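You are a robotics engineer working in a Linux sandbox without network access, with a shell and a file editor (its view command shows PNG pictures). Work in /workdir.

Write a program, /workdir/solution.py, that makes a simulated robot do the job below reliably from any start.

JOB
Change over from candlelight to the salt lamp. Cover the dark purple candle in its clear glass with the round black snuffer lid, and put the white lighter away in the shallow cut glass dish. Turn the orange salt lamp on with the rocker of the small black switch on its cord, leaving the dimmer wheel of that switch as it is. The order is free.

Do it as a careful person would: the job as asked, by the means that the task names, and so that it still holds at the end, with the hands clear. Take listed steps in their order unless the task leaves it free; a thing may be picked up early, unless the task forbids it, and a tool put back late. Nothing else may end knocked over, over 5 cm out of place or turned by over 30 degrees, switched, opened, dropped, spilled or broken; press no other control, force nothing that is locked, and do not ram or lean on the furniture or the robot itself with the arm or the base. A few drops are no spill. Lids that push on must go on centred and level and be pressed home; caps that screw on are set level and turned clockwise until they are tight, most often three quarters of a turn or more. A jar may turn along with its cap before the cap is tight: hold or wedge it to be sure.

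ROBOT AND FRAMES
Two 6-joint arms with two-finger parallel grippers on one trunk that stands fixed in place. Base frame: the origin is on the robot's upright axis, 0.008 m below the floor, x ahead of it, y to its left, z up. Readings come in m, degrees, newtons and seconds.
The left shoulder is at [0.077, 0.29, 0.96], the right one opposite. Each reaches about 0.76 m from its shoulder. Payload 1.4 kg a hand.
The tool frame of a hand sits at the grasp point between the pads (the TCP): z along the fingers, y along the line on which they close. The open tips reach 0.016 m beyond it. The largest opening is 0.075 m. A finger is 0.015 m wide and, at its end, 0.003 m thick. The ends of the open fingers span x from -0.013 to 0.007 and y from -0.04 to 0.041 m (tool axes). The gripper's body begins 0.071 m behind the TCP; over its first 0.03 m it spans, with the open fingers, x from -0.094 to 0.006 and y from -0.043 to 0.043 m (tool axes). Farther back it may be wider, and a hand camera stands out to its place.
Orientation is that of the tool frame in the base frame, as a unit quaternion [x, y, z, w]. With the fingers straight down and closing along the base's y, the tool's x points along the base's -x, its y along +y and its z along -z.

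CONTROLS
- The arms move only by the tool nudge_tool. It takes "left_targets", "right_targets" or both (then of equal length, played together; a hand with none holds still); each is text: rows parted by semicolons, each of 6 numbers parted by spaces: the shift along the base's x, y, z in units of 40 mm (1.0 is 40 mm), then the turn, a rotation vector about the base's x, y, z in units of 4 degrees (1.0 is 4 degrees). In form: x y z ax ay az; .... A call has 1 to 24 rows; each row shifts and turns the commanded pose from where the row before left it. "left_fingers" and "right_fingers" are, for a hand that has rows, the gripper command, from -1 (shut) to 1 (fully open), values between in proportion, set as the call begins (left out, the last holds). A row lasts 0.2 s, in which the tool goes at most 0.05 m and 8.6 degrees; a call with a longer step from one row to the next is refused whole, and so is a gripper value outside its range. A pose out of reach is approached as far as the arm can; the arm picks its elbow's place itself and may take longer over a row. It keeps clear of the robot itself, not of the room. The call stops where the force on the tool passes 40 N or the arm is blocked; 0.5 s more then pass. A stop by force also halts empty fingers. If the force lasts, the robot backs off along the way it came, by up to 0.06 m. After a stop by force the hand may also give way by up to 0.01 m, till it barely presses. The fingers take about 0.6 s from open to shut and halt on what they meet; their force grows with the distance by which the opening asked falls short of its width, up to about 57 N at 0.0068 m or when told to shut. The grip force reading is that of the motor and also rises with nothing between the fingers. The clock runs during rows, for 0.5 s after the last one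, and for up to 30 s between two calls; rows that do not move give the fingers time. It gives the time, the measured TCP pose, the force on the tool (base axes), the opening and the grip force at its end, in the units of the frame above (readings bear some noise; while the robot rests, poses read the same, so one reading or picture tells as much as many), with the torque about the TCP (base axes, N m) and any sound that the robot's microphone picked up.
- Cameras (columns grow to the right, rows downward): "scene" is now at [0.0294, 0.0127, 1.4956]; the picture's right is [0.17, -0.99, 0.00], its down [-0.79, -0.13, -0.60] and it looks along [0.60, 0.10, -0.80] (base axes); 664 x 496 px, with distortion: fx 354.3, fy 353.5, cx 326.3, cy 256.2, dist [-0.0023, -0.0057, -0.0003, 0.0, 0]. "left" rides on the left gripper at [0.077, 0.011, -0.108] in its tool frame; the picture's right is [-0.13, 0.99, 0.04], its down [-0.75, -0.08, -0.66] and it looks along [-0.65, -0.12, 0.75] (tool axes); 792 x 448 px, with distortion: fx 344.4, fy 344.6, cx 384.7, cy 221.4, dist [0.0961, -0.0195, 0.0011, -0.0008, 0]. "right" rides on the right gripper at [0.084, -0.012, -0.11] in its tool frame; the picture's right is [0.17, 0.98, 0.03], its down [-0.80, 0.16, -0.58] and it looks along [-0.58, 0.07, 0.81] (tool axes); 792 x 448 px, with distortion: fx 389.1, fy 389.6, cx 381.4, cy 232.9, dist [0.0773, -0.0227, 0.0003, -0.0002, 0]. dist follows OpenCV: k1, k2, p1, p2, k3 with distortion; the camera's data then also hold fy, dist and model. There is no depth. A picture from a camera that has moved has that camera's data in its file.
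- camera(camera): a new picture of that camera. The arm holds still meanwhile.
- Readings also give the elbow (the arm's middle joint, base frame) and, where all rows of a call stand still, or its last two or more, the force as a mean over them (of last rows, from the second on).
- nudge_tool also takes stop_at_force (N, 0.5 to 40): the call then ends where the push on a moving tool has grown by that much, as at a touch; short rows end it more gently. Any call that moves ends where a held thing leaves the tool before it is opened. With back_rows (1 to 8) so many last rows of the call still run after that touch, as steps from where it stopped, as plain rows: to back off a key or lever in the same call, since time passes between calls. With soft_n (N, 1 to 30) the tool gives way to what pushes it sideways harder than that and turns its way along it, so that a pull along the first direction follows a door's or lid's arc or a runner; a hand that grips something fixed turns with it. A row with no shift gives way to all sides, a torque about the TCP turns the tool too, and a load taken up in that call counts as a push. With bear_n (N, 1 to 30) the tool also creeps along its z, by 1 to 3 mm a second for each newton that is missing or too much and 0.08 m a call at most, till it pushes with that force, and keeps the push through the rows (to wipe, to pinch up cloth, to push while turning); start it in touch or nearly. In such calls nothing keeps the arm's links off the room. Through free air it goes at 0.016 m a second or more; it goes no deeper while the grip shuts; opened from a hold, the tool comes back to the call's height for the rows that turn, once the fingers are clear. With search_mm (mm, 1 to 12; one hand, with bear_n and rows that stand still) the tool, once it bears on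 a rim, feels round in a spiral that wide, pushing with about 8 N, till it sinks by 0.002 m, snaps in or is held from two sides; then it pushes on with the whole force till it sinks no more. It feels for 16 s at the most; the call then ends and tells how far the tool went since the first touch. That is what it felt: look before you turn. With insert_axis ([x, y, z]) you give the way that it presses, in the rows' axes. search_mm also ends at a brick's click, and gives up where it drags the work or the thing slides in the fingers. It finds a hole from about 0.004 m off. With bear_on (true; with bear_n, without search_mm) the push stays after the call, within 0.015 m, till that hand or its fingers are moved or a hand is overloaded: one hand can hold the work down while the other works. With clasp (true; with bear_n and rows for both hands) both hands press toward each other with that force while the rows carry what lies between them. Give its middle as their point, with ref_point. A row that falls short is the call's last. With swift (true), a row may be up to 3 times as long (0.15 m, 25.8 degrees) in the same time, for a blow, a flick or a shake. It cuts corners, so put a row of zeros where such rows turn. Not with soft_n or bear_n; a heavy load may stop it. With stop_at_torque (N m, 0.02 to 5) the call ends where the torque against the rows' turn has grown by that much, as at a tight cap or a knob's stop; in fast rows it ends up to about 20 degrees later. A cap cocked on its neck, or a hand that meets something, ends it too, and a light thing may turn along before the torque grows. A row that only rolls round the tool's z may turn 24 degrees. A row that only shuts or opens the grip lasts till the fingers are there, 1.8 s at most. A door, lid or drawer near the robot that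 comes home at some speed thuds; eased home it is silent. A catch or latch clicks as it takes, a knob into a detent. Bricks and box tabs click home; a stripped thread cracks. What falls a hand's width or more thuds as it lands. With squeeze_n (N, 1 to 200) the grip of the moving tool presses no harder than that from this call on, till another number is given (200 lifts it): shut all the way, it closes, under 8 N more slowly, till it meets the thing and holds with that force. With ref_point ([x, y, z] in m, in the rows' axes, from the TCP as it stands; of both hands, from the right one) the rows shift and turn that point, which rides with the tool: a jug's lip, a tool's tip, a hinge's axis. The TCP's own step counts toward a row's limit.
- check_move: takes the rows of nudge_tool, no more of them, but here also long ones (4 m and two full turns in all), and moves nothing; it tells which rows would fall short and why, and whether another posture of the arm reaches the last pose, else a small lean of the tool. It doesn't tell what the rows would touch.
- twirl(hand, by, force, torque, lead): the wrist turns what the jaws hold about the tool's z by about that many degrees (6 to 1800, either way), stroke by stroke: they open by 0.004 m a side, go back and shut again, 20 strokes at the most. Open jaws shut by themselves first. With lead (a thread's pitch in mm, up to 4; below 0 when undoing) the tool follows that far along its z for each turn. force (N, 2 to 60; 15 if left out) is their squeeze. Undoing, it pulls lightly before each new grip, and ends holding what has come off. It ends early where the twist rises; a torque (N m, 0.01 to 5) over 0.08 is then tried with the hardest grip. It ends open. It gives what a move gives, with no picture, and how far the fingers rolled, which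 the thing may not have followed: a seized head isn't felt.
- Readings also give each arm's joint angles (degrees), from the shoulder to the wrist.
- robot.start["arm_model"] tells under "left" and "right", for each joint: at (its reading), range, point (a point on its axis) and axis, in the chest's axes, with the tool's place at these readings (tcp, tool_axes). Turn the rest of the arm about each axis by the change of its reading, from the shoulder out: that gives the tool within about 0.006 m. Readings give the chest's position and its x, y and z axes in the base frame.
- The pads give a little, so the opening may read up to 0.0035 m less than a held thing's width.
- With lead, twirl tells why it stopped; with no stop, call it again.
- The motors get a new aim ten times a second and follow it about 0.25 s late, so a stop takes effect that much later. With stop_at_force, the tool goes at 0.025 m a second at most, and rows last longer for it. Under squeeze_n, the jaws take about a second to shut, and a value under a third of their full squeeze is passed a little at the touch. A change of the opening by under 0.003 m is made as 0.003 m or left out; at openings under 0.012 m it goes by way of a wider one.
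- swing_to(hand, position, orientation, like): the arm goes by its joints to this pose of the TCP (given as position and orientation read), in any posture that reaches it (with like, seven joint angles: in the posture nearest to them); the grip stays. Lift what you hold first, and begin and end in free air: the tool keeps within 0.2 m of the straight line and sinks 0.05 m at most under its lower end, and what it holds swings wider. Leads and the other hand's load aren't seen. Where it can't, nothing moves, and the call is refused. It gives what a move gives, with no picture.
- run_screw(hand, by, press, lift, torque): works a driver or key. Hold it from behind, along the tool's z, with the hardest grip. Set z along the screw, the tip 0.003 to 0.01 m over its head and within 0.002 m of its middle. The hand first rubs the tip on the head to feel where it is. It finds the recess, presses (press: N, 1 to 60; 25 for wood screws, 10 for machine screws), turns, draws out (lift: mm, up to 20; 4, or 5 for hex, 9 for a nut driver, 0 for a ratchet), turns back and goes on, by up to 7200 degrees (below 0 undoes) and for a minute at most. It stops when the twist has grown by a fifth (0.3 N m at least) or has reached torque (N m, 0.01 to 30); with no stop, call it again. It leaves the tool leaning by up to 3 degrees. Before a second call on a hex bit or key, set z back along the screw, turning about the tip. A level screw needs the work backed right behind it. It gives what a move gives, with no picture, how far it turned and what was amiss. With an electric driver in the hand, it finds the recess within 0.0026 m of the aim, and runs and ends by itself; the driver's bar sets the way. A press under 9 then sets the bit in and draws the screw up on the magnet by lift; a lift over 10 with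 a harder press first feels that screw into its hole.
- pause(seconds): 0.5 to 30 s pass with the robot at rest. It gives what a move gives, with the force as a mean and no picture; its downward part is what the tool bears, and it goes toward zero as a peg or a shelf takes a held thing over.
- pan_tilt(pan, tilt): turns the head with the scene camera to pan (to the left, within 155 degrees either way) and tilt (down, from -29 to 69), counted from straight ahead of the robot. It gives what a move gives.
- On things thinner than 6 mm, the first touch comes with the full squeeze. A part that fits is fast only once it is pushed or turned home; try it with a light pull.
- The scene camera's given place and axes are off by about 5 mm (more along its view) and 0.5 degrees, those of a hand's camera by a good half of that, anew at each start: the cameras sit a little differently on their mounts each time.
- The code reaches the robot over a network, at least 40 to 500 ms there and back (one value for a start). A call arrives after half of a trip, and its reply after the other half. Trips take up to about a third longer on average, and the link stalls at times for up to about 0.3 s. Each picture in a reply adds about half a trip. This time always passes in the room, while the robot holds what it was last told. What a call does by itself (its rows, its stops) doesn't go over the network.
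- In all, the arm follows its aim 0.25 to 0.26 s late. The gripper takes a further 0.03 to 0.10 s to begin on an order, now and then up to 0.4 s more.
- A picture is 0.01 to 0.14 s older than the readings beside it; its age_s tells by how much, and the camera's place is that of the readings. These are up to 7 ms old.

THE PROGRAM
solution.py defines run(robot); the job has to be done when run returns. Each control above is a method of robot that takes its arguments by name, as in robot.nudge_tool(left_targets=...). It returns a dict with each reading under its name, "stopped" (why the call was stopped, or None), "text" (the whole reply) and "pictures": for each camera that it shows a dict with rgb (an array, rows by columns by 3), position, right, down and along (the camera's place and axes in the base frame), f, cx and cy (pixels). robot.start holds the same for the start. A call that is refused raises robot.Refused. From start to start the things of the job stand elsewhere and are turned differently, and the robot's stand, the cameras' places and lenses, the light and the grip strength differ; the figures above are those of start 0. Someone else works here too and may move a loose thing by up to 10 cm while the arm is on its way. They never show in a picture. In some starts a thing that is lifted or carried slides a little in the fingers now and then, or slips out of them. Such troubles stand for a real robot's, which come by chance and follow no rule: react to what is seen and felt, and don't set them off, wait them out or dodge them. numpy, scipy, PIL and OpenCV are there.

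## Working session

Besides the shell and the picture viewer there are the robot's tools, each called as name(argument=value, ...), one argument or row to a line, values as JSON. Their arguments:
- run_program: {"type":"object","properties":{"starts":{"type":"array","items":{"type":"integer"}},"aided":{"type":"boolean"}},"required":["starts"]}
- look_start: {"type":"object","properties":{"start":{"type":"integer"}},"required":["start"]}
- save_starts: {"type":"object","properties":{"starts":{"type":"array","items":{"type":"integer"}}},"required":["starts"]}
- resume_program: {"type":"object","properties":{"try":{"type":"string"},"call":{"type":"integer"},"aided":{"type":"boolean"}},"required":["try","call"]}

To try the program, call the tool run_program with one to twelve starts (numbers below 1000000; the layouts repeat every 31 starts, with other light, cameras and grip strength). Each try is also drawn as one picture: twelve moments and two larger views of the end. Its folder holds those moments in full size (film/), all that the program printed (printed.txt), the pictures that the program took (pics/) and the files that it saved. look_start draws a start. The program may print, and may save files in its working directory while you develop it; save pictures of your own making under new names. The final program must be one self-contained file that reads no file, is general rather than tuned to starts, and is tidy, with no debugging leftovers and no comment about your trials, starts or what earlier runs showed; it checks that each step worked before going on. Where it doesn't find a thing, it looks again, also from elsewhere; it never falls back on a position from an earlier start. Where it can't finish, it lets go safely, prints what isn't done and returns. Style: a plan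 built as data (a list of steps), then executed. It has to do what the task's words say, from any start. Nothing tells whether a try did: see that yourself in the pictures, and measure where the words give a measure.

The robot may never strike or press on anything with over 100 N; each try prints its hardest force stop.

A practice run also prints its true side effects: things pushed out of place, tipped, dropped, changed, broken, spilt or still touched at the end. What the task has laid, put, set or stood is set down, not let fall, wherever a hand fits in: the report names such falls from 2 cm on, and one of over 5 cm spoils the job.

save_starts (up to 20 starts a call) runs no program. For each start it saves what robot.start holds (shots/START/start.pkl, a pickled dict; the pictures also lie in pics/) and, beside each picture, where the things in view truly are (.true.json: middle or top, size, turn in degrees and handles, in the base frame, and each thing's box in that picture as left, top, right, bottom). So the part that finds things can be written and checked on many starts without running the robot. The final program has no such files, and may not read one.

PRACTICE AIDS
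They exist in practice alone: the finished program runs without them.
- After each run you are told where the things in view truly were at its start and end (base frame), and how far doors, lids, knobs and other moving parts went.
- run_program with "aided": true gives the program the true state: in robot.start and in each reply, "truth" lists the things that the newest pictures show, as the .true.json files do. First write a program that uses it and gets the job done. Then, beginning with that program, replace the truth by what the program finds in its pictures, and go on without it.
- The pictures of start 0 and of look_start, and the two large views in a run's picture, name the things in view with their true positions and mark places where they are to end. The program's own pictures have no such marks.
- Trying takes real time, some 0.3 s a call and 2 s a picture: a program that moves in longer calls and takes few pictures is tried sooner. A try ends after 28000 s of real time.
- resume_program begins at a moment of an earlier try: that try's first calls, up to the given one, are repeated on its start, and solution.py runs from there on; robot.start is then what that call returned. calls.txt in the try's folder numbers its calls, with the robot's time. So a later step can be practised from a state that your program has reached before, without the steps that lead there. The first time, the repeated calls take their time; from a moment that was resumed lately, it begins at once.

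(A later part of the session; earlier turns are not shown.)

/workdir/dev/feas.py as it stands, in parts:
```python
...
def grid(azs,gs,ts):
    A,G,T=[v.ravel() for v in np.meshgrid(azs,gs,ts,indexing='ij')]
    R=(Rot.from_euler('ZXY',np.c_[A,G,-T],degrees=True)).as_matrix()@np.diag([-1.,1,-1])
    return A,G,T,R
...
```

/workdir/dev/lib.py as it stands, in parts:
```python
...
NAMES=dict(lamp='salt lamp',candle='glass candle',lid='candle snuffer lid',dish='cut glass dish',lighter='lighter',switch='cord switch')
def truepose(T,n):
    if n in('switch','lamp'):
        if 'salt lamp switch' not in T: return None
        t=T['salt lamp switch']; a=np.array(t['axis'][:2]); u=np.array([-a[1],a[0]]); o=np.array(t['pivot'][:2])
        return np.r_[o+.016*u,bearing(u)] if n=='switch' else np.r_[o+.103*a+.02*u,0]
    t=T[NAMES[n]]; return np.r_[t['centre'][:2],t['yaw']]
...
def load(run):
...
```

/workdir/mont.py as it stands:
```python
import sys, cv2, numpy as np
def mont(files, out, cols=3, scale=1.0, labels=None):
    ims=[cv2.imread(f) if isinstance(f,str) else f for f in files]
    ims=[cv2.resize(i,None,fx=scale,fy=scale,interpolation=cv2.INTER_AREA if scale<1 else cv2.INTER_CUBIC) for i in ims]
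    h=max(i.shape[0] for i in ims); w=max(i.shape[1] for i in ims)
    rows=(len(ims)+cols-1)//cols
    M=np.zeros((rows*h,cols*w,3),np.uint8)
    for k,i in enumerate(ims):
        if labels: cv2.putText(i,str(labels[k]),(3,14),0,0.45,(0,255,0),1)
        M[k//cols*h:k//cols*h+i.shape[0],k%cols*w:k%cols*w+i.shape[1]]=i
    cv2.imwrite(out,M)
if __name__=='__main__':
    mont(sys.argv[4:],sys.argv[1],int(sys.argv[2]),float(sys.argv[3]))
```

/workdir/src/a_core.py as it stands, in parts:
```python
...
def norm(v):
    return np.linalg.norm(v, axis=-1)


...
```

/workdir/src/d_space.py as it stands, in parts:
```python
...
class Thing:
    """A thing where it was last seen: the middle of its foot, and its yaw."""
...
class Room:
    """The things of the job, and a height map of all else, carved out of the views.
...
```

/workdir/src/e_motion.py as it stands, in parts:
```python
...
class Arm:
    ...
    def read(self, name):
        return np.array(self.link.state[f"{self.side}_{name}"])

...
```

```bash
cd /workdir && cat src/g_plans.py
```

```text
# ---------------------------------------------------------------------------
# Choosing how to take, set down, push and press.
# ---------------------------------------------------------------------------

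PAD = np.array([-0.002, 0, 0.009])
HOVER, LEAST_GAP, NEVER = 0.05, 0.006, 1e4
TILTS = np.r_[np.arange(-30, 20, 7), np.arange(24, 43, 4), np.arange(43, 54, 2.5)]
HELD_WIDTH = {"lid": 2 * KNOB_RADIUS, "lighter": LIGHTER_SIZE[1], "candle": 2 * GLASS_RADIUS}
TIP_HEIGHT = {"lid": 0.008, "lighter": 0.0, "candle": 0.045}
RELEASE, RELAY = 0.012, 10


class Move(NamedTuple):
    """A tool pose for one arm, with the cost of all that goes with it."""
    cost: float
    arm: Arm
    position: np.ndarray
    axes: np.ndarray
    opening: float = 0.0
    end: tuple = None


class Grips(NamedTuple):
    """Many tool poses in a thing's own frame."""
    cost: np.ndarray
    position: np.ndarray
    axes: np.ndarray
    opening: np.ndarray
    askew: np.ndarray
    bank: np.ndarray

    def only(self, chosen):
        return Grips(*(field[chosen] for field in self))

    def placed(self, poses, z):
        """The tool poses, were the thing at each of these poses."""
        frames = turn(2, poses[:, 2])[:, None]
        feet = np.c_[poses[:, :2], np.full(len(poses), z)]
        return feet[:, None] + rotate(frames, self.position), frames @ self.axes


def tool_axes(toward, tilt, bank=0, roll=0):
    """The fingers lean from straight down toward a bearing; unbanked, they close level."""
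    return turn(2, toward) @ turn(0, bank) @ turn(1, -tilt) @ FINGERS_DOWN @ turn(2, roll)


def lowest_tip(R, opening=0.0):
    """The lowest place on the fingertips, counted from the TCP."""
    tips = hand_spheres(opening)[:12, :3] @ np.swapaxes(R, -1, -2)
    share = np.exp(-tips[..., 2:] / 0.0005)
    return (tips * share).sum(-2) / share.sum(-2)


def strain(arm, room, p, R, opening, ignore):
    """How awkward it is to come down on each pose; NEVER where it cannot be done."""
    q = arm.solve(p, R)
    margin = np.minimum(arm.margin(q), arm.margin(arm.solve(p + HOVER * UP, R)) + 6)
    gap = np.zeros(margin.shape)
    for width in np.unique(opening):
        reached = np.argwhere((margin > 0) & (opening == width))
        for part in portions(reached, 3000):
            gap[tuple(part.T)] = room.clearance(arm, q[tuple(part.T)], hand_spheres(width), ignore)
    cost = (np.maximum(15 - margin, 0) / 10) ** 2 + (np.maximum(0.03 - gap, 0) / 0.012) ** 2
    return np.where(gap > LEAST_GAP, cost + (q[..., 4] / 60) ** 2 + (q[..., 5] / 200) ** 2, NEVER)


def cheapest(moves):
    return min(moves, key=lambda move: move.cost, default=Move(NEVER, None, None, None))


def plan_setting(arm, room, hold):
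    """The best way to set a thing on its site."""
    name, site = hold.name, room.things[SITES[hold.name]]
    if name == "lid":
        yaw, pitch, bank = mesh(np.arange(0, 360, 6), [0, -5, 5], [0])
        feet = site.foot + np.outer(GLASS_HEIGHT + 0.0003 * abs(pitch), UP)
        cost, ignore = 0.8 * abs(pitch), (name,)
    else:
        yaw, end, slant, bank = mesh(site.yaw + np.arange(0, 360, 9), [1, -1], [LEAN, 0], [0, -10, 10])
        feet = site.foot + LEAN_HEIGHT * UP + LEAN_OFFSET * end[:, None] * heading(yaw)
        cost = abs(wrap(yaw - site.yaw - 45, 90)) / 20 + (LEAN - slant) / 10 + abs(bank) / 6
        pitch, ignore = -end * slant, (name, site.name)
    frames = turn(2, yaw) @ turn(1, pitch) @ turn(0, bank)
    p, R, opening = feet + frames @ hold.position, frames @ hold.axes, HELD_WIDTH[name] + RELEASE
    cost = cost + strain(arm, room, p, R, opening, ignore)
    return Move(cost.min(), arm, p[cost.argmin()], R[cost.argmin()], opening)


def pinches(name, tilt, along, toward, askew=0, bank=0):
    """Tool poses in a thing's frame for a grip that far along it."""
    R = tool_axes(toward + askew, tilt, bank)
    p = np.multiply.outer(along, [1, 0, 0]) - R @ PAD
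    p[..., 2] = TIP_HEIGHT[name] - lowest_tip(R, HELD_WIDTH[name])[..., 2]
    return p, R


def grips_for(arm, room, name):
    """All grips on a thing, dearer if they cannot also set it on its site.

    Fingers that come askew turn the lighter straight as they close."""
    reaches = [0] if name == "lid" else [0, -0.011, -0.022, -0.033, 0.011, 0.022]
    tilts, reaches = mesh(TILTS, reaches)
    settings = np.array([plan_setting(arm, room, Hold(name, *pinches(name, tilt, reach, 0))).cost
                         for tilt, reach in zip(tilts, reaches)])
    if name == "lid":
        hold, toward, askew, bank = mesh(np.arange(len(tilts)), np.arange(0, 360, 6), [0], [0])
    else:
        hold, toward, askew, bank = mesh(np.arange(len(tilts)), [0, 180], np.arange(-45, 46, 9), [0, -12, 12])
    tilt, along = tilts[hold], reaches[hold] * heading(toward)[:, 0]
    cost = (np.minimum(settings[hold], RELAY) + (tilt / 40) ** 2 + (along / 0.017) ** 2
            + (askew / 20) ** 2 + abs(bank) / 5)
    opening = np.minimum(HELD_WIDTH[name] + 0.02 + 0.0007 * abs(askew), FULL_OPENING)
    grips = Grips(cost, *pinches(name, tilt, along, toward, askew, bank), opening, askew, bank)
    return grips.only(along < LIGHTER_NECK)


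def grip_costs(arm, room, thing, grips, poses):
    p, R = grips.placed(poses, thing.foot[2])
    ignore = (thing.name, "dish") if thing.name == "lighter" and room.is_raised(thing) else (thing.name,)
    return grips.cost + strain(arm, room, p, R, grips.opening, ignore), p, R


def plan_taking(choices, room, thing):
    moves = []
    for arm, grips in choices.items():
        (cost,), (p,), (R,) = grip_costs(arm, room, thing, grips, thing.pose[None])
        best = cost.argmin()
        moves.append(Move(cost[best], arm, p[best], R[best], grips.opening[best]))
    return cheapest(moves)


def pokes(arm, point, swings, tilts, rolls):
    """Tool axes for touching a point with shut fingers, and their tilts."""
    swing, tilt, roll = mesh(swings, tilts, rolls)
    return tool_axes(bearing(point - ARM_BASE[arm.side]) + swing, tilt, roll=roll), tilt


def plan_press(arms, room, point):
    moves = []
    for arm in arms:
        R, tilt = pokes(arm, point, np.arange(-60, 61, 10), np.arange(0, 61, 2), np.arange(-110, 111, 10))
        p = point - lowest_tip(R)
        cost = (tilt / 30) ** 2 + strain(arm, room, p - 0.004 * UP, R, 0, ("switch",))
        fingers = p[:, None] + hand_spheres(0)[:, :3] @ np.swapaxes(R, 1, 2)
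        from_dial = norm(fingers - room.things["switch"].point([DIAL_PLACE, 0, DIAL_TOP])).min(1)
        cost += (np.maximum(0.03 - from_dial, 0) / 0.008) ** 2
        moves.append(Move(cost.min(), arm, p[cost.argmin()], R[cost.argmin()]))
    return cheapest(moves)


def room_for(room, thing, poses):
    """The gap to other things and to the table's edge, were the thing at each pose."""
    rim = Thing(thing.name).corners()[:16]
    rim = np.unique(np.linspace(rim, np.roll(rim, 1, 0), 7 if thing.name == "lighter" else 2).reshape(-1, 3), axis=0)
    points = (poses * [1, 1, 0] + (room.table + 0.004) * UP)[..., None, :] + rim @ turn(2, -poses[..., 2])
    return np.minimum(room.distance(points, (thing.name,)), room.from_edge(points) - 0.004).min(-1)


def handy_poses(choices, room, thing):
    """The free poses round a thing from which it could be taken, and what that would cost."""
    steps = np.arange(-0.18, 0.181, 0.015)
    yaws = [0] if thing.name == "lid" else np.arange(-90, 90, 18)
    poses = thing.pose + np.stack(mesh(steps, steps, yaws), 1)
    poses = poses[room_for(room, thing, poses) > 0.007]
    lying = Thing(thing.name, thing.pose, room.table)
    cost = np.full(len(poses), NEVER)
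    for arm, grips in choices.items():
        plain = grips.only((grips.bank == 0) & (grips.askew % 36 == 0))
        for part in portions(np.arange(len(poses)), 200):
            cost[part] = np.minimum(cost[part], grip_costs(arm, room, lying, plain, poses[part])[0].min(1))
    return poses[cost < NEVER], cost[cost < NEVER]


def plan_parking(arm, choices, room):
    """The best way to set the held thing on the table, to be taken afresh from there."""
    thing = arm.carried()
    spots, worth = handy_poses(choices, room, thing)
    if not len(spots):
        return cheapest([])
    worth += np.maximum(0.025 - room_for(room, thing, spots), 0) / 0.004
    spot, yaw = mesh(np.argsort(worth)[:300], np.arange(0, 360, 10 if thing.name == "lid" else 180))
    frames, opening = turn(2, spots[spot, 2] + yaw), HELD_WIDTH[thing.name] + RELEASE
    p, R = spots[spot] * [1, 1, 0] + room.table * UP + frames @ arm.hold.position, frames @ arm.hold.axes
    cost = worth[spot] + strain(arm, room, p, R, opening, (thing.name,))
    return Move(cost.min(), arm, p[cost.argmin()], R[cost.argmin()], opening)


def pushed(thing, contact, shift):
    """The poses that a thing passes when a finger pushes it at one place."""
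    poses, step = [thing.pose], shift / 8
    for _ in range(8):
        lever = turn(2, poses[-1][2]) @ contact
        angle = np.cross(lever, step)[2] / (0.033 ** 2 + lever @ lever)
        poses.append(poses[-1] + step - angle * np.cross(UP, lever) + np.degrees(angle) * UP)
    return np.array(poses)


def pushes(arm, room, thing):
    """Ways to set shut fingers beside a thing and shove it, each with the pose that it ends in."""
    R, tilt = pokes(arm, thing.foot, np.arange(-60, 61, 10), np.r_[10, 22, 32, np.arange(40, 65, 3)],
                    np.arange(-110, 111, 10))
    fingers = hand_spheres(0)[:24, :3]
    fingers = np.linspace(fingers[:-6], fingers[6:], 8).reshape(-1, 3) @ np.swapaxes(R, 1, 2)
    tip = lowest_tip(R)
    low = fingers[..., 2] < tip[:, 2:] + 0.005
    if thing.name == "lid":
        rim = ring(KNOB_RADIUS, 0, 0, 12)
    else:
        end, half, _ = LIGHTER_SIZE / 2
        rim = np.r_[flanks(-end, end, half, 0, 0, 5), end_face(-end, -1, [0], 0, 0), end_face(end, 1, [0], 0, 0)]
    outward = unit((thing.foot - ARM_BASE[arm.side]) * [1, 1, 0])
    for place in rim:
        contact, inward = np.r_[place[:2], 0], thing.yaw + bearing(-place[2:4])
        front = fingers[np.arange(len(R)), np.where(low, fingers @ heading(inward), -1).argmax(1)]
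        p = thing.point(contact) - 0.004 * heading(inward) - np.c_[front[:, :2], tip[:, 2]]
        p[:, 2] += TIP_HEIGHT[thing.name] + 0.003
        first = (tilt / 50) ** 2 + strain(arm, room, p, R, 0, (thing.name,))
        best = np.argsort(first)[:min(60, (first < NEVER).sum())]
        for way, length in zip(*mesh(inward + np.arange(-30, 31, 15), [0.015, 0.03, 0.045, 0.06])):
            shift = length * heading(way)
            poses = pushed(thing, contact, shift)
            gaps = room_for(room, thing, poses)
            if (not len(best) or abs(way - inward - poses[-1, 2] + thing.yaw) > 40
                    or gaps.min() < min(0.007, gaps[0] - 0.002)):
                continue
            # The fingers may swing about the wrist on the way, so that the hand keeps its place.
            swings = spin(np.outer([0, 0.5, 1], np.cross(outward, UP)) * 330 * (shift @ outward))
            axes = swings[:, None] @ R[best]
            ends = p[best] + tip[best] + shift - lowest_tip(axes)
            last = strain(arm, room, ends, axes, 0, (thing.name,))
            cost = np.maximum(first[best], last + 1)
            swing, k = np.unravel_index(cost.argmin(), cost.shape)
            if cost.min() < NEVER:
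                yield Move(3 + 0.4 * cost.min(), arm, p[best[k]], R[best[k]], 0,
                           (ends[swing, k], axes[swing, k], poses[-1]))


def plan_push(choices, room, thing):
    """The shove that best brings a thing toward where it can be taken."""
    goals, worth = handy_poses(choices, room, thing)
    moves = []
    for arm in choices:
        for move in pushes(arm, room, thing):
            miss = goals - move.end[2]
            left = np.hypot(norm(miss[:, :2]), 0.0005 * wrap(miss[:, 2], 180) * (thing.name != "lid"))
            moves.append(move._replace(cost=move.cost + np.min(worth + 200 * left, initial=NEVER)))
    return cheapest(moves)


def plan_carry(arms, room, shift):
    """The best way to take the candle by its glass and carry it by a shift, barely lifted."""
    candle, way = room.things["candle"], np.linspace(0 * shift, shift, 10)
    gaps = room_for(room, candle, candle.pose + way)
    if gaps.min() < min(0.008, gaps[0] - 0.002) or room.is_raised(room.things["lid"]):
        return cheapest([])
    tilt, toward = mesh(TILTS, np.arange(0, 360, 6))
    p, R = pinches("candle", tilt, 0 * tilt, toward)
    p, moves = candle.foot + p, []
    for arm in arms:
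        cost = (tilt / 40) ** 2 + strain(arm, room, p + way[::3, None], R, FULL_OPENING, ("candle",)).max(0)
        moves.append(Move(cost.min(), arm, p[cost.argmin()], R[cost.argmin()], FULL_OPENING, shift))
    return cheapest(moves)


def plan_making_way(choices, room, thing):
    """The carry of the candle that best opens the way to a thing."""
    candle, after, moves = room.things["candle"], copy(room), []
    for way, length in zip(*mesh(np.arange(0, 360, 15), np.arange(0.02, 0.13, 0.02))):
        move = plan_carry(choices, room, length * heading(way))
        if move.cost < NEVER:
            after.things = {**room.things, "candle": Thing("candle", candle.pose + move.end, room.table)}
            taking = plan_taking(choices, after, thing)
            moves.append(move._replace(cost=6 + 0.4 * move.cost + 20 * length + taking.cost))
    return cheapest(moves)
```

```bash
cd /workdir && cat src/h_job.py; cat dev/logger.py dev/run.py dev/brief.py dev/t48.py dev/lib.py
```

```text
# ---------------------------------------------------------------------------
# The job.
# ---------------------------------------------------------------------------

AWKWARD, SKIM = 11, 0.015
SQUEEZE = {"lid": 200, "lighter": 200, "candle": 25}
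ROCKER_TOP, ROCKER_SPOTS = 0.0165, (-0.022, -0.019, -0.0245)


def hover_over(scene, move, name):
    """Goes over a pose, with a last look at the named thing and its neighbours on the way.

    Returns the shift by which that look corrects the thing's place."""
    if move.cost >= NEVER:
        scene.doubt(name)
        raise Setback(f"the {name} is out of reach")
    arm, known = scene.use(move.arm), scene.things[name]
    if not arm.hold and abs(arm.grip - move.opening) > 0.002:
        arm.fingers(move.opening)
    posture = arm.solve(move.position + HOVER * UP, move.axes)
    arm.travel(scene.room, last_lookout(arm, scene.room, known, scene.screens(name), posture))
    view = arm.look()
    shift = scene.sight_offset(name, view)
    if shift is None:
        scene.doubt(name)
    if moved := scene.check(view, scene.look_with_head()):
        raise Setback(f"the {moved[0]} is no longer where it was")
    arm.travel(scene.room, posture, 0.02)
    return scene.things[name].foot - known.foot if shift is None else shift


def touch_down(arm, position):
    """Lowers the tool till it rests lightly at a position, anew if it lands beside it."""
    aim = position
    for tries_left in (2, 1, 0):
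        arm.creep(aim + 0.005 * UP)
        lead = arm.lead
        arm.line(aim - 0.002 * UP, pace=0.004)
        if arm.pose()[0][2] > aim[2] + 0.001:
            arm.bear(1.5)
        miss = (arm.pose()[0] - position) * [1, 1, 0]
        if norm(miss) < 0.003 or not tries_left:
            return
        aim = aim - 0.7 * miss
        arm.line(aim + 0.025 * UP, lead=lead - arm.lead)


def push(scene, name, move):
    arm, (position, axes, pose) = move.arm, move.end
    shift = hover_over(scene, move, name)
    scene.doubt(name)
    arm.creep(move.position + shift)
    arm.creep(position + shift, axes)
    scene.things[name] = Thing(name, pose, scene.table)
    arm.line(arm.goal[0] + 0.005 * unit(move.position - position))
    arm.rise(HOVER)


def still_holds(arm):
    return abs(arm.read("opening") - HELD_WIDTH[arm.hold.name]) < 0.6 * HELD_WIDTH[arm.hold.name]


def take(scene, name, move, lift):
    arm, thing = move.arm, scene.things[name]
    shift = hover_over(scene, move, name)
    scene.doubt(name)
    touch_down(arm, move.position + shift + (0.002 * UP if TIP_HEIGHT[name] else 0))
    arm.fingers(0, squeeze_n=SQUEEZE[name])
    p, R = arm.pose()
    yaw = thing.yaw + wrap(bearing(np.cross(R[:, 1], UP)) - thing.yaw, 180)
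    pad = (p - shift + R @ PAD - thing.foot) @ turn(2, yaw)
    axes = turn(2, -yaw) @ R
    arm.hold = Hold(name, pad * [1, 0, 1] - axes @ PAD, axes)
    del scene.things[name]
    if still_holds(arm):
        arm.rise(lift)
    if not still_holds(arm):
        raise Setback(f"the fingers do not hold the {name}")


def let_go(scene, arm):
    thing, arm.hold = arm.carried(), None
    scene.things[thing.name] = thing
    arm.fingers(HELD_WIDTH[thing.name] + RELEASE)
    arm.rise(HOVER)


def set_down(scene, arm):
    """Sets the held thing on the table beneath it."""
    touch_down(arm, np.r_[arm.goal[0][:2], scene.table + arm.hold.position[2]])
    let_go(scene, arm)


def park(scene, arm):
    """Sets the held thing on a free part of the table; the candle is never far above one."""
    if arm.hold.name != "candle":
        choices = {worker: grips_for(worker, scene.room, arm.hold.name) for worker in scene.workers}
        move = plan_parking(arm, choices, scene.room)
        if move.cost >= NEVER:
            raise Setback(f"there is no room to set the {arm.hold.name} down")
        arm.travel(scene.room, arm.solve(move.position + HOVER * UP, move.axes))
    set_down(scene, arm)


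def deliver(scene, arm):
    """Sets the held thing on its site, or on the table if this hold does not allow that."""
    name = arm.hold.name
    move = plan_setting(arm, scene.room, arm.hold) if name in SITES else cheapest([])
    if move.cost > RELAY + 4:
        return park(scene, arm)
    position = move.position + hover_over(scene, move, SITES[name])
    if not still_holds(arm):
        raise Setback(f"the {name} has slipped away")
    touch_down(arm, position)
    return let_go(scene, arm)


def fetch(scene, name, move):
    take(scene, name, move, HOVER)
    deliver(scene, move.arm)


def carry(scene, name, move):
    foot = scene.things[name].foot
    take(scene, name, move, SKIM)
    scene.homes.setdefault(name, foot)
    move.arm.creep(move.arm.goal[0] + move.end)
    set_down(scene, move.arm)


def put_away(scene, name, attempt):
    """Brings a thing to its site, or else makes it easier to take."""
    thing, room = scene.things[name], scene.room
    choices = {arm: grips_for(arm, room, name) for arm in scene.workers}
    taking = plan_taking(choices, room, thing)
    options = [(taking.cost, fetch, name, taking)]
    if taking.cost > AWKWARD and not room.is_raised(thing):
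        shove, making_way = plan_push(choices, room, thing), plan_making_way(choices, room, thing)
        options += [(shove.cost + 1 + 1.5 * attempt, push, name, shove),
                    (making_way.cost + attempt, carry, "candle", making_way)]
    _, action, handled, move = min(options, key=lambda option: option[0])
    action(scene, handled, move)


def is_put_away(scene, name):
    thing = scene.things[name]
    off_centre = norm((thing.foot - scene.things[SITES[name]].foot)[:2])
    if name == "lid":
        return scene.room.is_raised(thing) and off_centre < 0.006
    return thing.slope != 0 and off_centre < 0.021


def put_back(scene, name, attempt):
    """Returns a thing that had to make way to its place, or as near to it as there is room."""
    home, foot = scene.homes[name], scene.things[name].foot
    moves = [plan_carry(scene.workers, scene.room, spot - foot) for spot in around(home, 0.018)]
    carry(scene, name, moves[0] if moves[0].cost < AWKWARD else cheapest(moves))


def is_in_its_place(scene, name):
    if name in scene.homes and norm(scene.things[name].foot - scene.homes[name]) < 0.025:
        del scene.homes[name]
    return name not in scene.homes


def press_rocker(scene, name, attempt):
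    """Bears down on the rocker's outer end, harder and harder, till it clicks over."""
    spot = [ROCKER_SPOTS[attempt % len(ROCKER_SPOTS)], 0, ROCKER_TOP]
    move = plan_press(scene.workers, scene.room, scene.things[name].point(spot))
    shift = hover_over(scene, move, name)
    arm, position = move.arm, move.position + shift
    touch_down(arm, position + 0.001 * UP)
    lead, tip = arm.lead, lowest_tip(move.axes) @ move.axes
    for force in [1.5] * 6 + [3] * 7:
        clicked = arm.bear(force).get("heard")
        p, R = arm.pose()
        drift = p + R @ tip - position - move.axes @ tip
        if clicked or norm(drift[:2]) > 0.006 or drift[2] < -0.009:
            break
    arm.line(arm.goal[0], lead=lead - arm.lead)
    arm.rise(HOVER)


def is_lit(scene, name):
    return scene.lamp_glows()


def recover(scene):
    """After a setback: notes what has left the fingers, and lifts the hand clear."""
    arm = scene.active
    if arm.hold and not still_holds(arm):
        thing, arm.hold = arm.carried(), None
        scene.things[thing.name] = Thing(thing.name, thing.pose, scene.table)
        arm.fingers(min(arm.read("opening") + RELEASE, FULL_OPENING))
    if scene.room.clearance(arm, arm.joints(), arm.hand()) < 0.02:
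        arm.rise(HOVER)


class Step(NamedTuple):
    title: str
    thing: str
    act: Callable
    is_done: Callable
    attempts: int


PLAN = [
    Step("put the lighter in the dish", "lighter", put_away, is_put_away, 9),
    Step("put the candle back in its place", "candle", put_back, is_in_its_place, 3),
    Step("turn the lamp on", "switch", press_rocker, is_lit, 4),
    Step("cover the candle", "lid", put_away, is_put_away, 7),
]


def guarded(action, *arguments):
    """The action's result, or None after a setback."""
    try:
        return action(*arguments)
    except Setback as setback:
        print(f"Setback: {setback}")
        return None


def carry_out(scene, step):
    """Works at a step till it is seen to be done; the hands end empty."""
    for attempt in range(step.attempts + 1):
        try:
            if scene.active.hold:
                deliver(scene, scene.active)
            scene.check(scene.look_with_head())
            if step.is_done(scene, step.thing):
                return True
            if attempt < step.attempts:
                step.act(scene, step.thing, attempt)
        except Setback as setback:
            print(f"Setback: {setback}")
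            guarded(recover, scene)
    if scene.active.hold:
        guarded(park, scene, scene.active)
    return False


def work(scene):
    """Goes through the plan, then once more to see that all still holds; returns the steps done."""
    scene.survey()
    for _ in range(2):
        done = [step for step in PLAN if carry_out(scene, step)]
        guarded(scene.stand_back)
    return done


def run(robot):
    done = guarded(work, Scene(robot)) or []
    for step in PLAN:
        if step not in done:
            print(f"Not done: {step.title}")
import pickle as _pk,time as _tm
class Spy:
    def __init__(s,robot):
        s._r=robot; s.Refused=robot.Refused; s.start=robot.start; s.log=[s._cp('start',{},robot.start)]
    def _cp(s,n,kw,r):
        r=dict(r); r['call']=n; r['args']=kw
        r['pictures']={k:dict(v) for k,v in (r.get('pictures') or {}).items()} if n=='start' else {}
        return r
    def __getattr__(s,n):
        def f(**kw):
            r=getattr(s._r,n)(**kw); s.log.append(s._cp(n,kw,r)); return r
        return f
    def truth(s):
        T={}
        for r in s.log: T.update({t['name']:t for t in r.get('truth') or []})
        return T
VIEWS=[];SPY=[]
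_vi=View.__init__
def _vinit(s,camera,picture,*a,**k):
    _vi(s,camera,picture,*a,**k); s.ncall=len(SPY[0].log)-1 if SPY else 0; VIEWS.append(s)
    for v in VIEWS[:-20]:
        if SC and len(SC[0].things)>4 and v not in SC[0].calibration.views and v.light is not None and len(VIEWS)>24+VIEWS.index(v): v.channels={}; v.light=None; v.free=v.free>.5
    for v in VIEWS[22:-4]: v.channels.clear()
View.__init__=_vinit
def _vd(v):
    d=dict(v.__dict__); d['channels']={}; d['light']=None; d['free']=np.packbits(v.free>.5); d['rgb']=cv2.imencode('.png',v.rgb)[1]; return d
def dump(sc,**extra):
    cal=sc.calibration
    _pk.dump(dict(log=SPY[0].log,views=[_vd(v) for v in VIEWS],fix=cal.fix,table=cal.table,survey=[VIEWS.index(v) for v in cal.views if v in VIEWS],
       place={a.side:a.camera.place for a in sc.arms},workers=[a.side for a in sc.workers],
       things={n:(t.pose,t.foot[2]) for n,t in (sc.room.things if sc.room else {}).items()},**extra),open('log.pkl','wb'))
NOTES=[]
def note(*a):
    NOTES.append((len(SPY[0].log)-1,len(VIEWS)-1)+a)
def _wrap(owner,name,fmt):
    f=getattr(owner,name) if owner else globals()[name]
    def g(*a,**k):
        t=_tm.process_time(); r=f(*a,**k)
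        x=fmt(r,*a,**k)
        if x is not None: note(name,x,round(_tm.process_time()-t,1))
        return r
    if owner: setattr(owner,name,g)
    else: globals()[name]=g
def _mv(m,*a,**k):
    if m.cost>=NEVER: return 'NONE'
    return dict(side=m.arm.side[0],cost=round(float(m.cost),1),tilt=int(np.degrees(np.arccos(-m.axes[2,2]))),q=m.arm.solve(m.position,m.axes).round(),end=None if m.end is None else m.end[2].round(3))
_wrap(None,'plan_taking',lambda m,c,room,t:_mv(m) if room is SC[0].room else None)
for _n in('plan_push','plan_press','plan_parking','plan_making_way'): _wrap(None,_n,_mv)
_wrap(None,'plan_setting',lambda m,arm,room,hold:_mv(m) if hold is arm.hold else None)
_wrap(Scene,'find',lambda r,s,n,v,*a:(n,None if r is None else np.r_[r.foot.round(4),round(r.yaw,1),round(r.slope,3)],len(v),None if r is None else round(float(rate(KINDS[n]._replace(slope=r.slope),s.unhidden(n,v),r.pose[None],r.foot[2])[0]),2)))
_wrap(Scene,'sight_offset',lambda r,s,n,v:(n,None if r is None else (r*1000).round(1)))
_wrap(Scene,'lamp_glows',lambda r,s:bool(r))
_wrap(Arm,'follow',lambda r,s,*a,**k:(s.side,s.goal[0].round(4),((s.pose()[0]-s.goal[0])*1000).round(1),s.lead.round(1))+((s.carried().point([0,0,.013 if s.hold.name=='lid' else .006]).round(4),) if s.hold else ()))
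_wrap(Arm,'fingers',lambda r,s,o,**k:(round(o,3),float(r)) if o==0 and r>.002 else None)
def _sb(s,*a): note('SETBACK',a); Exception.__init__(s,*a)
Setback.__init__=_sb
_run=run
_si=Scene.__init__; SC=[]
def _sinit(s,r): _si(s,r); SC.append(s)
Scene.__init__=_sinit
def run(robot):
    import traceback
    SPY.append(Spy(robot))
    try: _run(SPY[0])
    except Exception: traceback.print_exc()
    finally: dump(SC[0],notes=NOTES,rss=__import__('resource').getrusage(0).ru_maxrss//1024,cpu=_tm.process_time())
import pickle,sys,glob,numpy as np
def f(x):
    if isinstance(x,np.ndarray): return '['+' '.join('%g'%v for v in x)+']'
    if isinstance(x,(tuple,list)): return ' '.join(f(y) for y in x)
    if isinstance(x,dict): return '%s c%g t%d'%(x['side'],x['cost'],x['tilt'])
    return str(x)
N=dict(lid='candle snuffer lid',lighter='lighter',candle='glass candle',dish='cut glass dish')
for run in [r for a in sys.argv[1:] for r in sorted(glob.glob('runs/'+a)) if glob.glob(r+'/log.pkl')]:
    d=pickle.load(open(run+'/log.pkl','rb')); L=d['log']; out=[]; TT=[];T={}; off=[]
    for r in L: T={**T,**{t['name']:t for t in r.get('truth') or []}}; TT.append(T)
    def st(i,n):
        if N[n] not in TT[i]: return ''
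        a,b=TT[i][N[n]],TT[i][N['candle' if n=='lid' else 'dish']]; e=(np.array(a['centre'])-b['centre'])*1000
        return '{d%.0f z%.0f t%.0f}'%(np.hypot(*e[:2]),e[2],a['tilt'])
    n0=min([n[0] for n in d['notes'] if n[2]=='find'],default=0)
    for n in d['notes']:
        i,v,k,x=n[:4]
        if k=='find':
            e=x[1][:2]-TT[i][N[x[0]]]['centre'][:2] if x[1] is not None and N.get(x[0]) in TT[i] else None
            if i==n0 and x[1] is not None:
                if e is not None: off.append(e)
                continue
            if v==d['survey'][-1] and x[1] is not None and x[3]>.8: continue
            out.append('v%d %s '%(v,x[0][:3])+('None' if x[1] is None else 's%.2f h%.0f'%(x[3],(x[1][2]-d['table'])*1000)+('' if e is None else ' e'+f(((e-np.mean(off,0))*1000).round())+(st(i,x[0]) if x[0] in('lid','lighter') else ''))))
        elif k=='sight_offset':
          if x[1] is None or np.linalg.norm(x[1])>5: out.append('v%d %s %s'%(v,x[0][:3],'None' if x[1] is None else f(x[1].round())))
        elif k=='fingers': out.append('grip%.1f'%(x[1]*1000))
        elif k=='follow':
            if abs(x[2]).max()>22: out.append('%d LAG%s'%(i,f(x[2].round())))
        elif k=='lamp_glows': out.append('lit' if x else 'dark')
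        else: out.append('%d %s %s'%(i,k.replace('plan_',''),f(x)[:90]))
    print('==',run[5:],'L%d'%(int(run.split('start')[1])%31),len(L),'calls %sMB:'%d.get('rss'),'|'.join(out)[:900])
exec(open('dev/lib.py').read())
# run:name:v,v  overlay of the pose believed after that view (green) and the truth in my frame (red)
ims=[]
for a in sys.argv[1:]:
    run,n,ks=a.split(':')[:3]; ch=(a.split(':')+[''])[3]; sc=load('runs/'+run); n1=sc.calibration.views[-1].ncall
    F={x[3][0]:x[3][1] for x in sc.d['notes'] if x[2]=='find' and x[0]<=n1 and x[3][1] is not None}
    for k in map(int,ks.split(',')):
        v=sc.V[k]; f=[x[3][1] for x in sc.d['notes'] if x[2]=='find' and x[3][0]==n and x[3][1] is not None and x[1]<=max(k+2,sc.d['survey'][-1])][-1]
        ths=[(Thing(n,f[[0,1,3]],f[2]),(0,255,0))]
        if sc.T:
            off=np.mean([F[m][:2]-truepose(sc.T,m)[:2] for m in('lid','candle')],0); ths.append((Thing(n,truepose(truth_at(sc.log,max(v.ncall,n1)),n)+np.r_[off,0],f[2]),(0,0,255)))
        P=f[:3]+.008*UP; w=copy(v)
        if ch: c=channel(v,ch); w.rgb=np.dstack([np.clip((c-sample(c,v.project(P)))*150+160,0,255).astype(np.uint8)]*3)
        im=crop(w,P,.06,200); at=v.project(P); s=100/(.06*v.focal[0]/norm(P-v.position))
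        for t,c in ths: cv2.polylines(im,[cv2.convexHull(((v.project(t.corners())-at)*s+100).astype(np.int32))],True,c)
        cv2.putText(im,'v%d %s'%(k,v.camera[0]),(2,12),0,.42,(0,255,0)); ims.append(im)
ims+=[ims[0]*0]*(-len(ims)%6)
cv2.imwrite('tmp.png',np.vstack([np.hstack(ims[i:i+6]) for i in range(0,len(ims),6)]))
import glob,pickle,sys,time,os,warnings
sys.path.insert(0,'/workdir')
from mont import mont
for f in sorted(glob.glob('/workdir/src/*.py')): exec(compile(open(f).read(),f,'exec'))
np.set_printoptions(precision=4,suppress=True,linewidth=170)
NAMES=dict(lamp='salt lamp',candle='glass candle',lid='candle snuffer lid',dish='cut glass dish',lighter='lighter',switch='cord switch')
def truepose(T,n):
    if n in('switch','lamp'):
        if 'salt lamp switch' not in T: return None
        t=T['salt lamp switch']; a=np.array(t['axis'][:2]); u=np.array([-a[1],a[0]]); o=np.array(t['pivot'][:2])
        return np.r_[o+.016*u,bearing(u)] if n=='switch' else np.r_[o+.103*a+.02*u,0]
    t=T[NAMES[n]]; return np.r_[t['centre'][:2],t['yaw']]
class Fake:
    Refused=RuntimeError
    def __init__(s,start): s.start=start
def truth_at(log,n):
    T={}
    for r in log[:n+1]: T.update({t['name']:t for t in r.get('truth') or []})
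    return T
def load(run):
    d=pickle.load(open(run+'/log.pkl','rb')); V=[]
    for e in d['views']:
        v=View.__new__(View); v.__dict__.update(e); v.rgb=cv2.imdecode(v.rgb,1)
        v.free=np.unpackbits(v.free)[:v.shape[0]*v.shape[1]].reshape(v.shape).astype(np.float32)
        if 'give' in e: v.slack=np.eye(6)[0]*(np.ravel(v.give)[0]*.47)
        v.light=blur(v.rgb@np.float32([0.4,0.45,0.15]),0.6); V.append(v)
    sc=Scene(Fake(d['log'][0])); sc.calibration.fix=d['fix']; sc.calibration.table=d['table']
    for a in sc.arms: a.camera.place=d['place'][a.side]
    sc.workers=[a for a in sc.arms if a.side in d['workers']]
    sc.calibration.views=[V[i] for i in d['survey']]; sc.V=V; sc.d=d; sc.log=d['log']
    n=sc.calibration.views[-1].ncall if d['survey'] else 0
    for r in sc.log[1:n+1]: sc.link.state.update({k:x for k,x in r.items() if k!='pictures'})
    sc.T=truth_at(sc.log,n)
    return sc
def ortho(v,g,z):
    at=v.project(g.at(z)); return sample(v.rgb,at)[...,::-1].astype(np.float32),sample(v.free,at)>.99
def median_ortho(V,g,z):
    tot=0;n=1e-6
    for v in V:
        o,m=ortho(v,g,z); tot=tot+o*m[...,None]; n=n+m[...,None]
    return (tot/n).astype(np.uint8)
def show_room(room,V,half=.4):
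    g=Grid(room.centre,half,.005/4); im=median_ortho(V,g,room.table)
    H=sample(room.heights.astype(np.float32),np.round(room.grid.index(g.xy)))
    col=cv2.applyColorMap((np.minimum(H,.22)/.22*255).astype(np.uint8),cv2.COLORMAP_JET); m=(H>0)&(H<.5); im[m]=col[m]; im[H>.5]//=2
    top=(sample(room.inland,room.grid.index(g.xy))>.001).astype(np.uint8)
    cv2.drawContours(im,cv2.findContours(top,0,1)[0],-1,(255,255,255))
    for t in room.things.values(): cv2.polylines(im,[cv2.convexHull(g.index(t.corners()).astype(np.int32))],True,(0,255,0))
    return im,g
def crop(v,p,half=.06,size=160):
    at=v.project(np.asarray(p,float)); r=half*v.focal[0]/norm(p-v.position); s=size/2/r
    return cv2.warpAffine(v.rgb[...,::-1].copy(),np.array([[s,0,size/2-s*at[0]],[0,s,size/2-s*at[1]]]),(size,size),flags=cv2.INTER_CUBIC)
def frame_map(sc,things):
    """truth -> my frame"""
    names=('lid','candle','lighter'); A=np.array([truepose(sc.T,n)[:2] for n in names]); B=np.array([things[n][:2] for n in names])
    a,b=A-A.mean(0),B-B.mean(0); ang=np.degrees(np.arctan2((a[:,0]*b[:,1]-a[:,1]*b[:,0]).sum(),(a*b).sum()))
    return lambda p:np.r_[turn(2,ang)[:2,:2]@(np.array(p[:2])-A.mean(0))+B.mean(0),p[2]+ang]
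def surveyed(sc):
    V=sc.calibration.views
    return {n:refine(KINDS[n],V,candidates(KINDS[n],V,truepose(sc.T,n),.04,sc.table)[0][1],sc.table) for n in('lid','candle','lighter')}
def recal(run,extra=()):
    sc=load(run); cal=sc.calibration; S=cal.views; cal.__init__(TABLE_GUESS)
    for v in sc.V: v.play=np.zeros(6)
    for a in sc.workers: a.camera=HandCamera(sc.log[0],a.side); cal.pin_fingers(a.side,a.camera,[v for v in S if v.camera==a.side][:7])
    sc.cen=np.mean([truepose(truth_at(sc.log,len(sc.log)) if n=='lamp' else sc.T,n) for n in('lamp','candle','lid')],0)
    cal.add(list(S[:1+7*len(sc.workers)]),sc.cen,.3,SURVEY_STAGES)
    for v in sc.V: cal.place(v)
    return sc
```

```bash
cd /workdir; python3 dev/brief.py 032_start140 032_start150; cat dev/t33.py; python3 dev/t33.py 032_start140
```

```text
== 032_start140 L16 194 calls 617MB: 51 taking r c9.8 t53|grip21.6|68 setting r c0.3 t44|v30 lig s0.91 h18 e[4 1]{d11 z12 t10}|dark|99 press r c2.4 t38|lit|122 taking r c9 t50|145 SETBACK the fingers do not hold the lid|v46 lid s0.86 h0 e[2 1]{d225 z-25 t0}|155 taking r c8.6 t48|grip15.8|168 setting r c3.3 t47|v54 lid s0.87 h76 e[3 1]{d1 z51 t0}|lit
== 032_start150 L26 676 calls 626MB: 52 taking NONE|52 push r c20.8 t54|52 making_way NONE|v24 dis None|v27 dis s0.92 h0 e[-4 -2]|v31 lig s0.75 h0 e[-1 -4]{d138 z-5 t0}|83 taking NONE|83 push r c21.5 t40|83 making_way NONE|v37 lig s0.70 h0 e[-5 0]{d139 z-5 t0}|104 taking NONE|104 push r c20.6 t43|104 making_way NONE|v43 lig s0.67 h0 e[-4 -3]{d139 z-5 t0}|125 taking NONE|125 push r c22.4 t43|125 making_way NONE|v49 lig s0.69 h0 e[-4 -2]{d140 z-5 t0}|146 taking NONE|146 push l c23.2 t46|146 making_way NONE|v50 lig None|v51 lig None|v54 lig s0.68 h0 e[-3 5]{d140 z-5 t0}|159 SETBACK the lighter is no longer where it was|160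 taking NONE|160 push r c21.7 t46|160 making_way NONE|v56 lig None|v57 lig None|v60 lig s0.73 h0 e[-3 -1]{d140 z-5 t0}|172 SETBACK the lighter is no longer where it was|173 taking NONE|173 push l c23 t46|173 making_way NONE|v62 lig [4 4 -3]|v63 lig [4 4 -3]|v67 lig s0.70 h0 e[-4 7]{d146 z-5 t0}|196 taking NON
exec(open('dev/lib.py').read())
ims=[]
for run in sys.argv[1:]:
    sc=load('runs/'+run); V=sc.calibration.views; n0=V[-1].ncall
    th={x[3][0]:Thing(x[3][0],x[3][1][[0,1,3]],x[3][1][2]) for x in sc.d['notes'] if x[2]=='find' and x[0]<=n0 and x[3][1] is not None}
    room=Room(th,sc.table,V); room.centre=th['lighter'].foot-[.04,0,0]; im,g=show_room(room,V,.25)
    for k,x in enumerate(x for x in sc.d['notes'] if x[2]=='find' and x[0]>n0 and x[3][0]=='lighter' and x[3][1] is not None):
        cv2.polylines(im,[cv2.convexHull(g.index(Thing('lighter',x[3][1][[0,1,3]],0).corners()).astype(np.int32))],True,(0,0,255))
    for b in ARM_BASE.values():
        for r in(.65,.7): cv2.circle(im,g.index(b).astype(int).tolist(),int(r/g.cell),(255,0,255))
    ims.append(cv2.flip(cv2.transpose(im),-1))
cv2.imwrite('tmp.png',np.hstack(ims))
```

View /workdir/tmp.png

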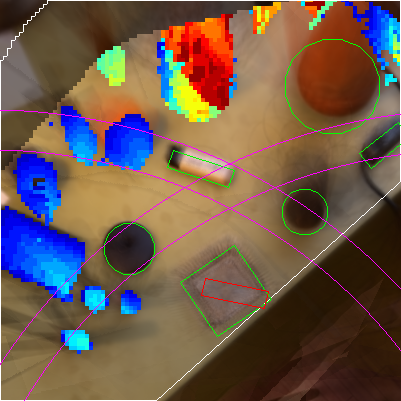

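```bash
cd /workdir && cat > dev/t49.py <<'E'
exec(open('dev/lib.py').read())
for run in sys.argv[1:]:
    sc=load('runs/'+run); V=sc.calibration.views; n0=V[-1].ncall
    th={x[3][0]:Thing(x[3][0],x[3][1][[0,1,3]],x[3][1][2]) for x in sc.d['notes'] if x[2]=='find' and x[0]<=n0 and x[3][1] is not None}
    room=Room(th,sc.table,V)
    off=np.mean([th[m].foot[:2]-truepose(sc.T,m)[:2] for m in('lid','candle')],0)
    z0=sc.T[NAMES['lid']]['centre'][2]-.013
    for n,t in sc.T.items():
        if n in NAMES.values() or 'centre' not in t: continue
        c=np.array(t['centre'][:2])+off; m=norm(room.grid.xy-c)<.015
        if m.any(): print(n,c.round(3),np.round(t.get('size'),3),'top',round(2*(t['centre'][2]-z0),3),'map',room.heights[m].max().round(3),(room.heights[m]>0).sum())
E
python3 dev/t49.py 032_start140; ls runs/032_start140; sed -n 120,150p runs/032_start140/calls.txt | cut -c1-100
```

```text
lipstick cap [0.522 0.168] [0.022 0.022 0.046] top 0.098 map 0.08 26
lipstick [0.522 0.168] [0.02  0.02  0.066] top 0.066 map 0.08 26
calls.txt
film
film.png
log.pkl
pics
printed.txt
solution.py
120 267.2 s nudge_tool
121 267.6 s camera
122 268.1 s camera
123 269.7 s nudge_tool
124 275.7 s nudge_tool
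125 277.2 s nudge_tool
126 277.6 s camera
127 278.2 s camera
128 280.0 s nudge_tool
129 281.3 s nudge_tool
130 282.8 s nudge_tool
131 284.5 s nudge_tool
132 286.0 s nudge_tool
133 287.3 s nudge_tool
134 289.0 s nudge_tool
135 290.7 s nudge_tool
136 292.0 s nudge_tool
137 293.3 s nudge_tool
138 294.6 s nudge_tool
139 296.4 s nudge_tool
140 298.0 s nudge_tool
141 299.4 s nudge_tool
142 300.7 s nudge_tool
143 302.1 s nudge_tool
144 303.8 s nudge_tool
145 305.1 s nudge_tool
146 306.4 s nudge_tool
147 308.7 s nudge_tool
148 309.1 s camera
149 314.1 s nudge_tool
150 314.5 s cameraTraceback (most recent call last):
  File "/workdir/dev/t49.py", line 11, in <module>
    if m.any(): print(n,c.round(3),np.round(t.get('size'),3),'top',round(2*(t['centre'][2]-z0),3),'map',room.heights[m].max().round(3),(room.heights[m]>0).sum())
                                   ~~~~~~~~^^^^^^^^^^^^^^^^^
    return _wrapfunc(a, 'round', decimals=decimals, out=out)
    return _wrapit(obj, method, *args, **kwds)
    result = getattr(arr, method)(*args, **kwds)
TypeError: unsupported operand type(s) for *: 'NoneType' and 'float'
```

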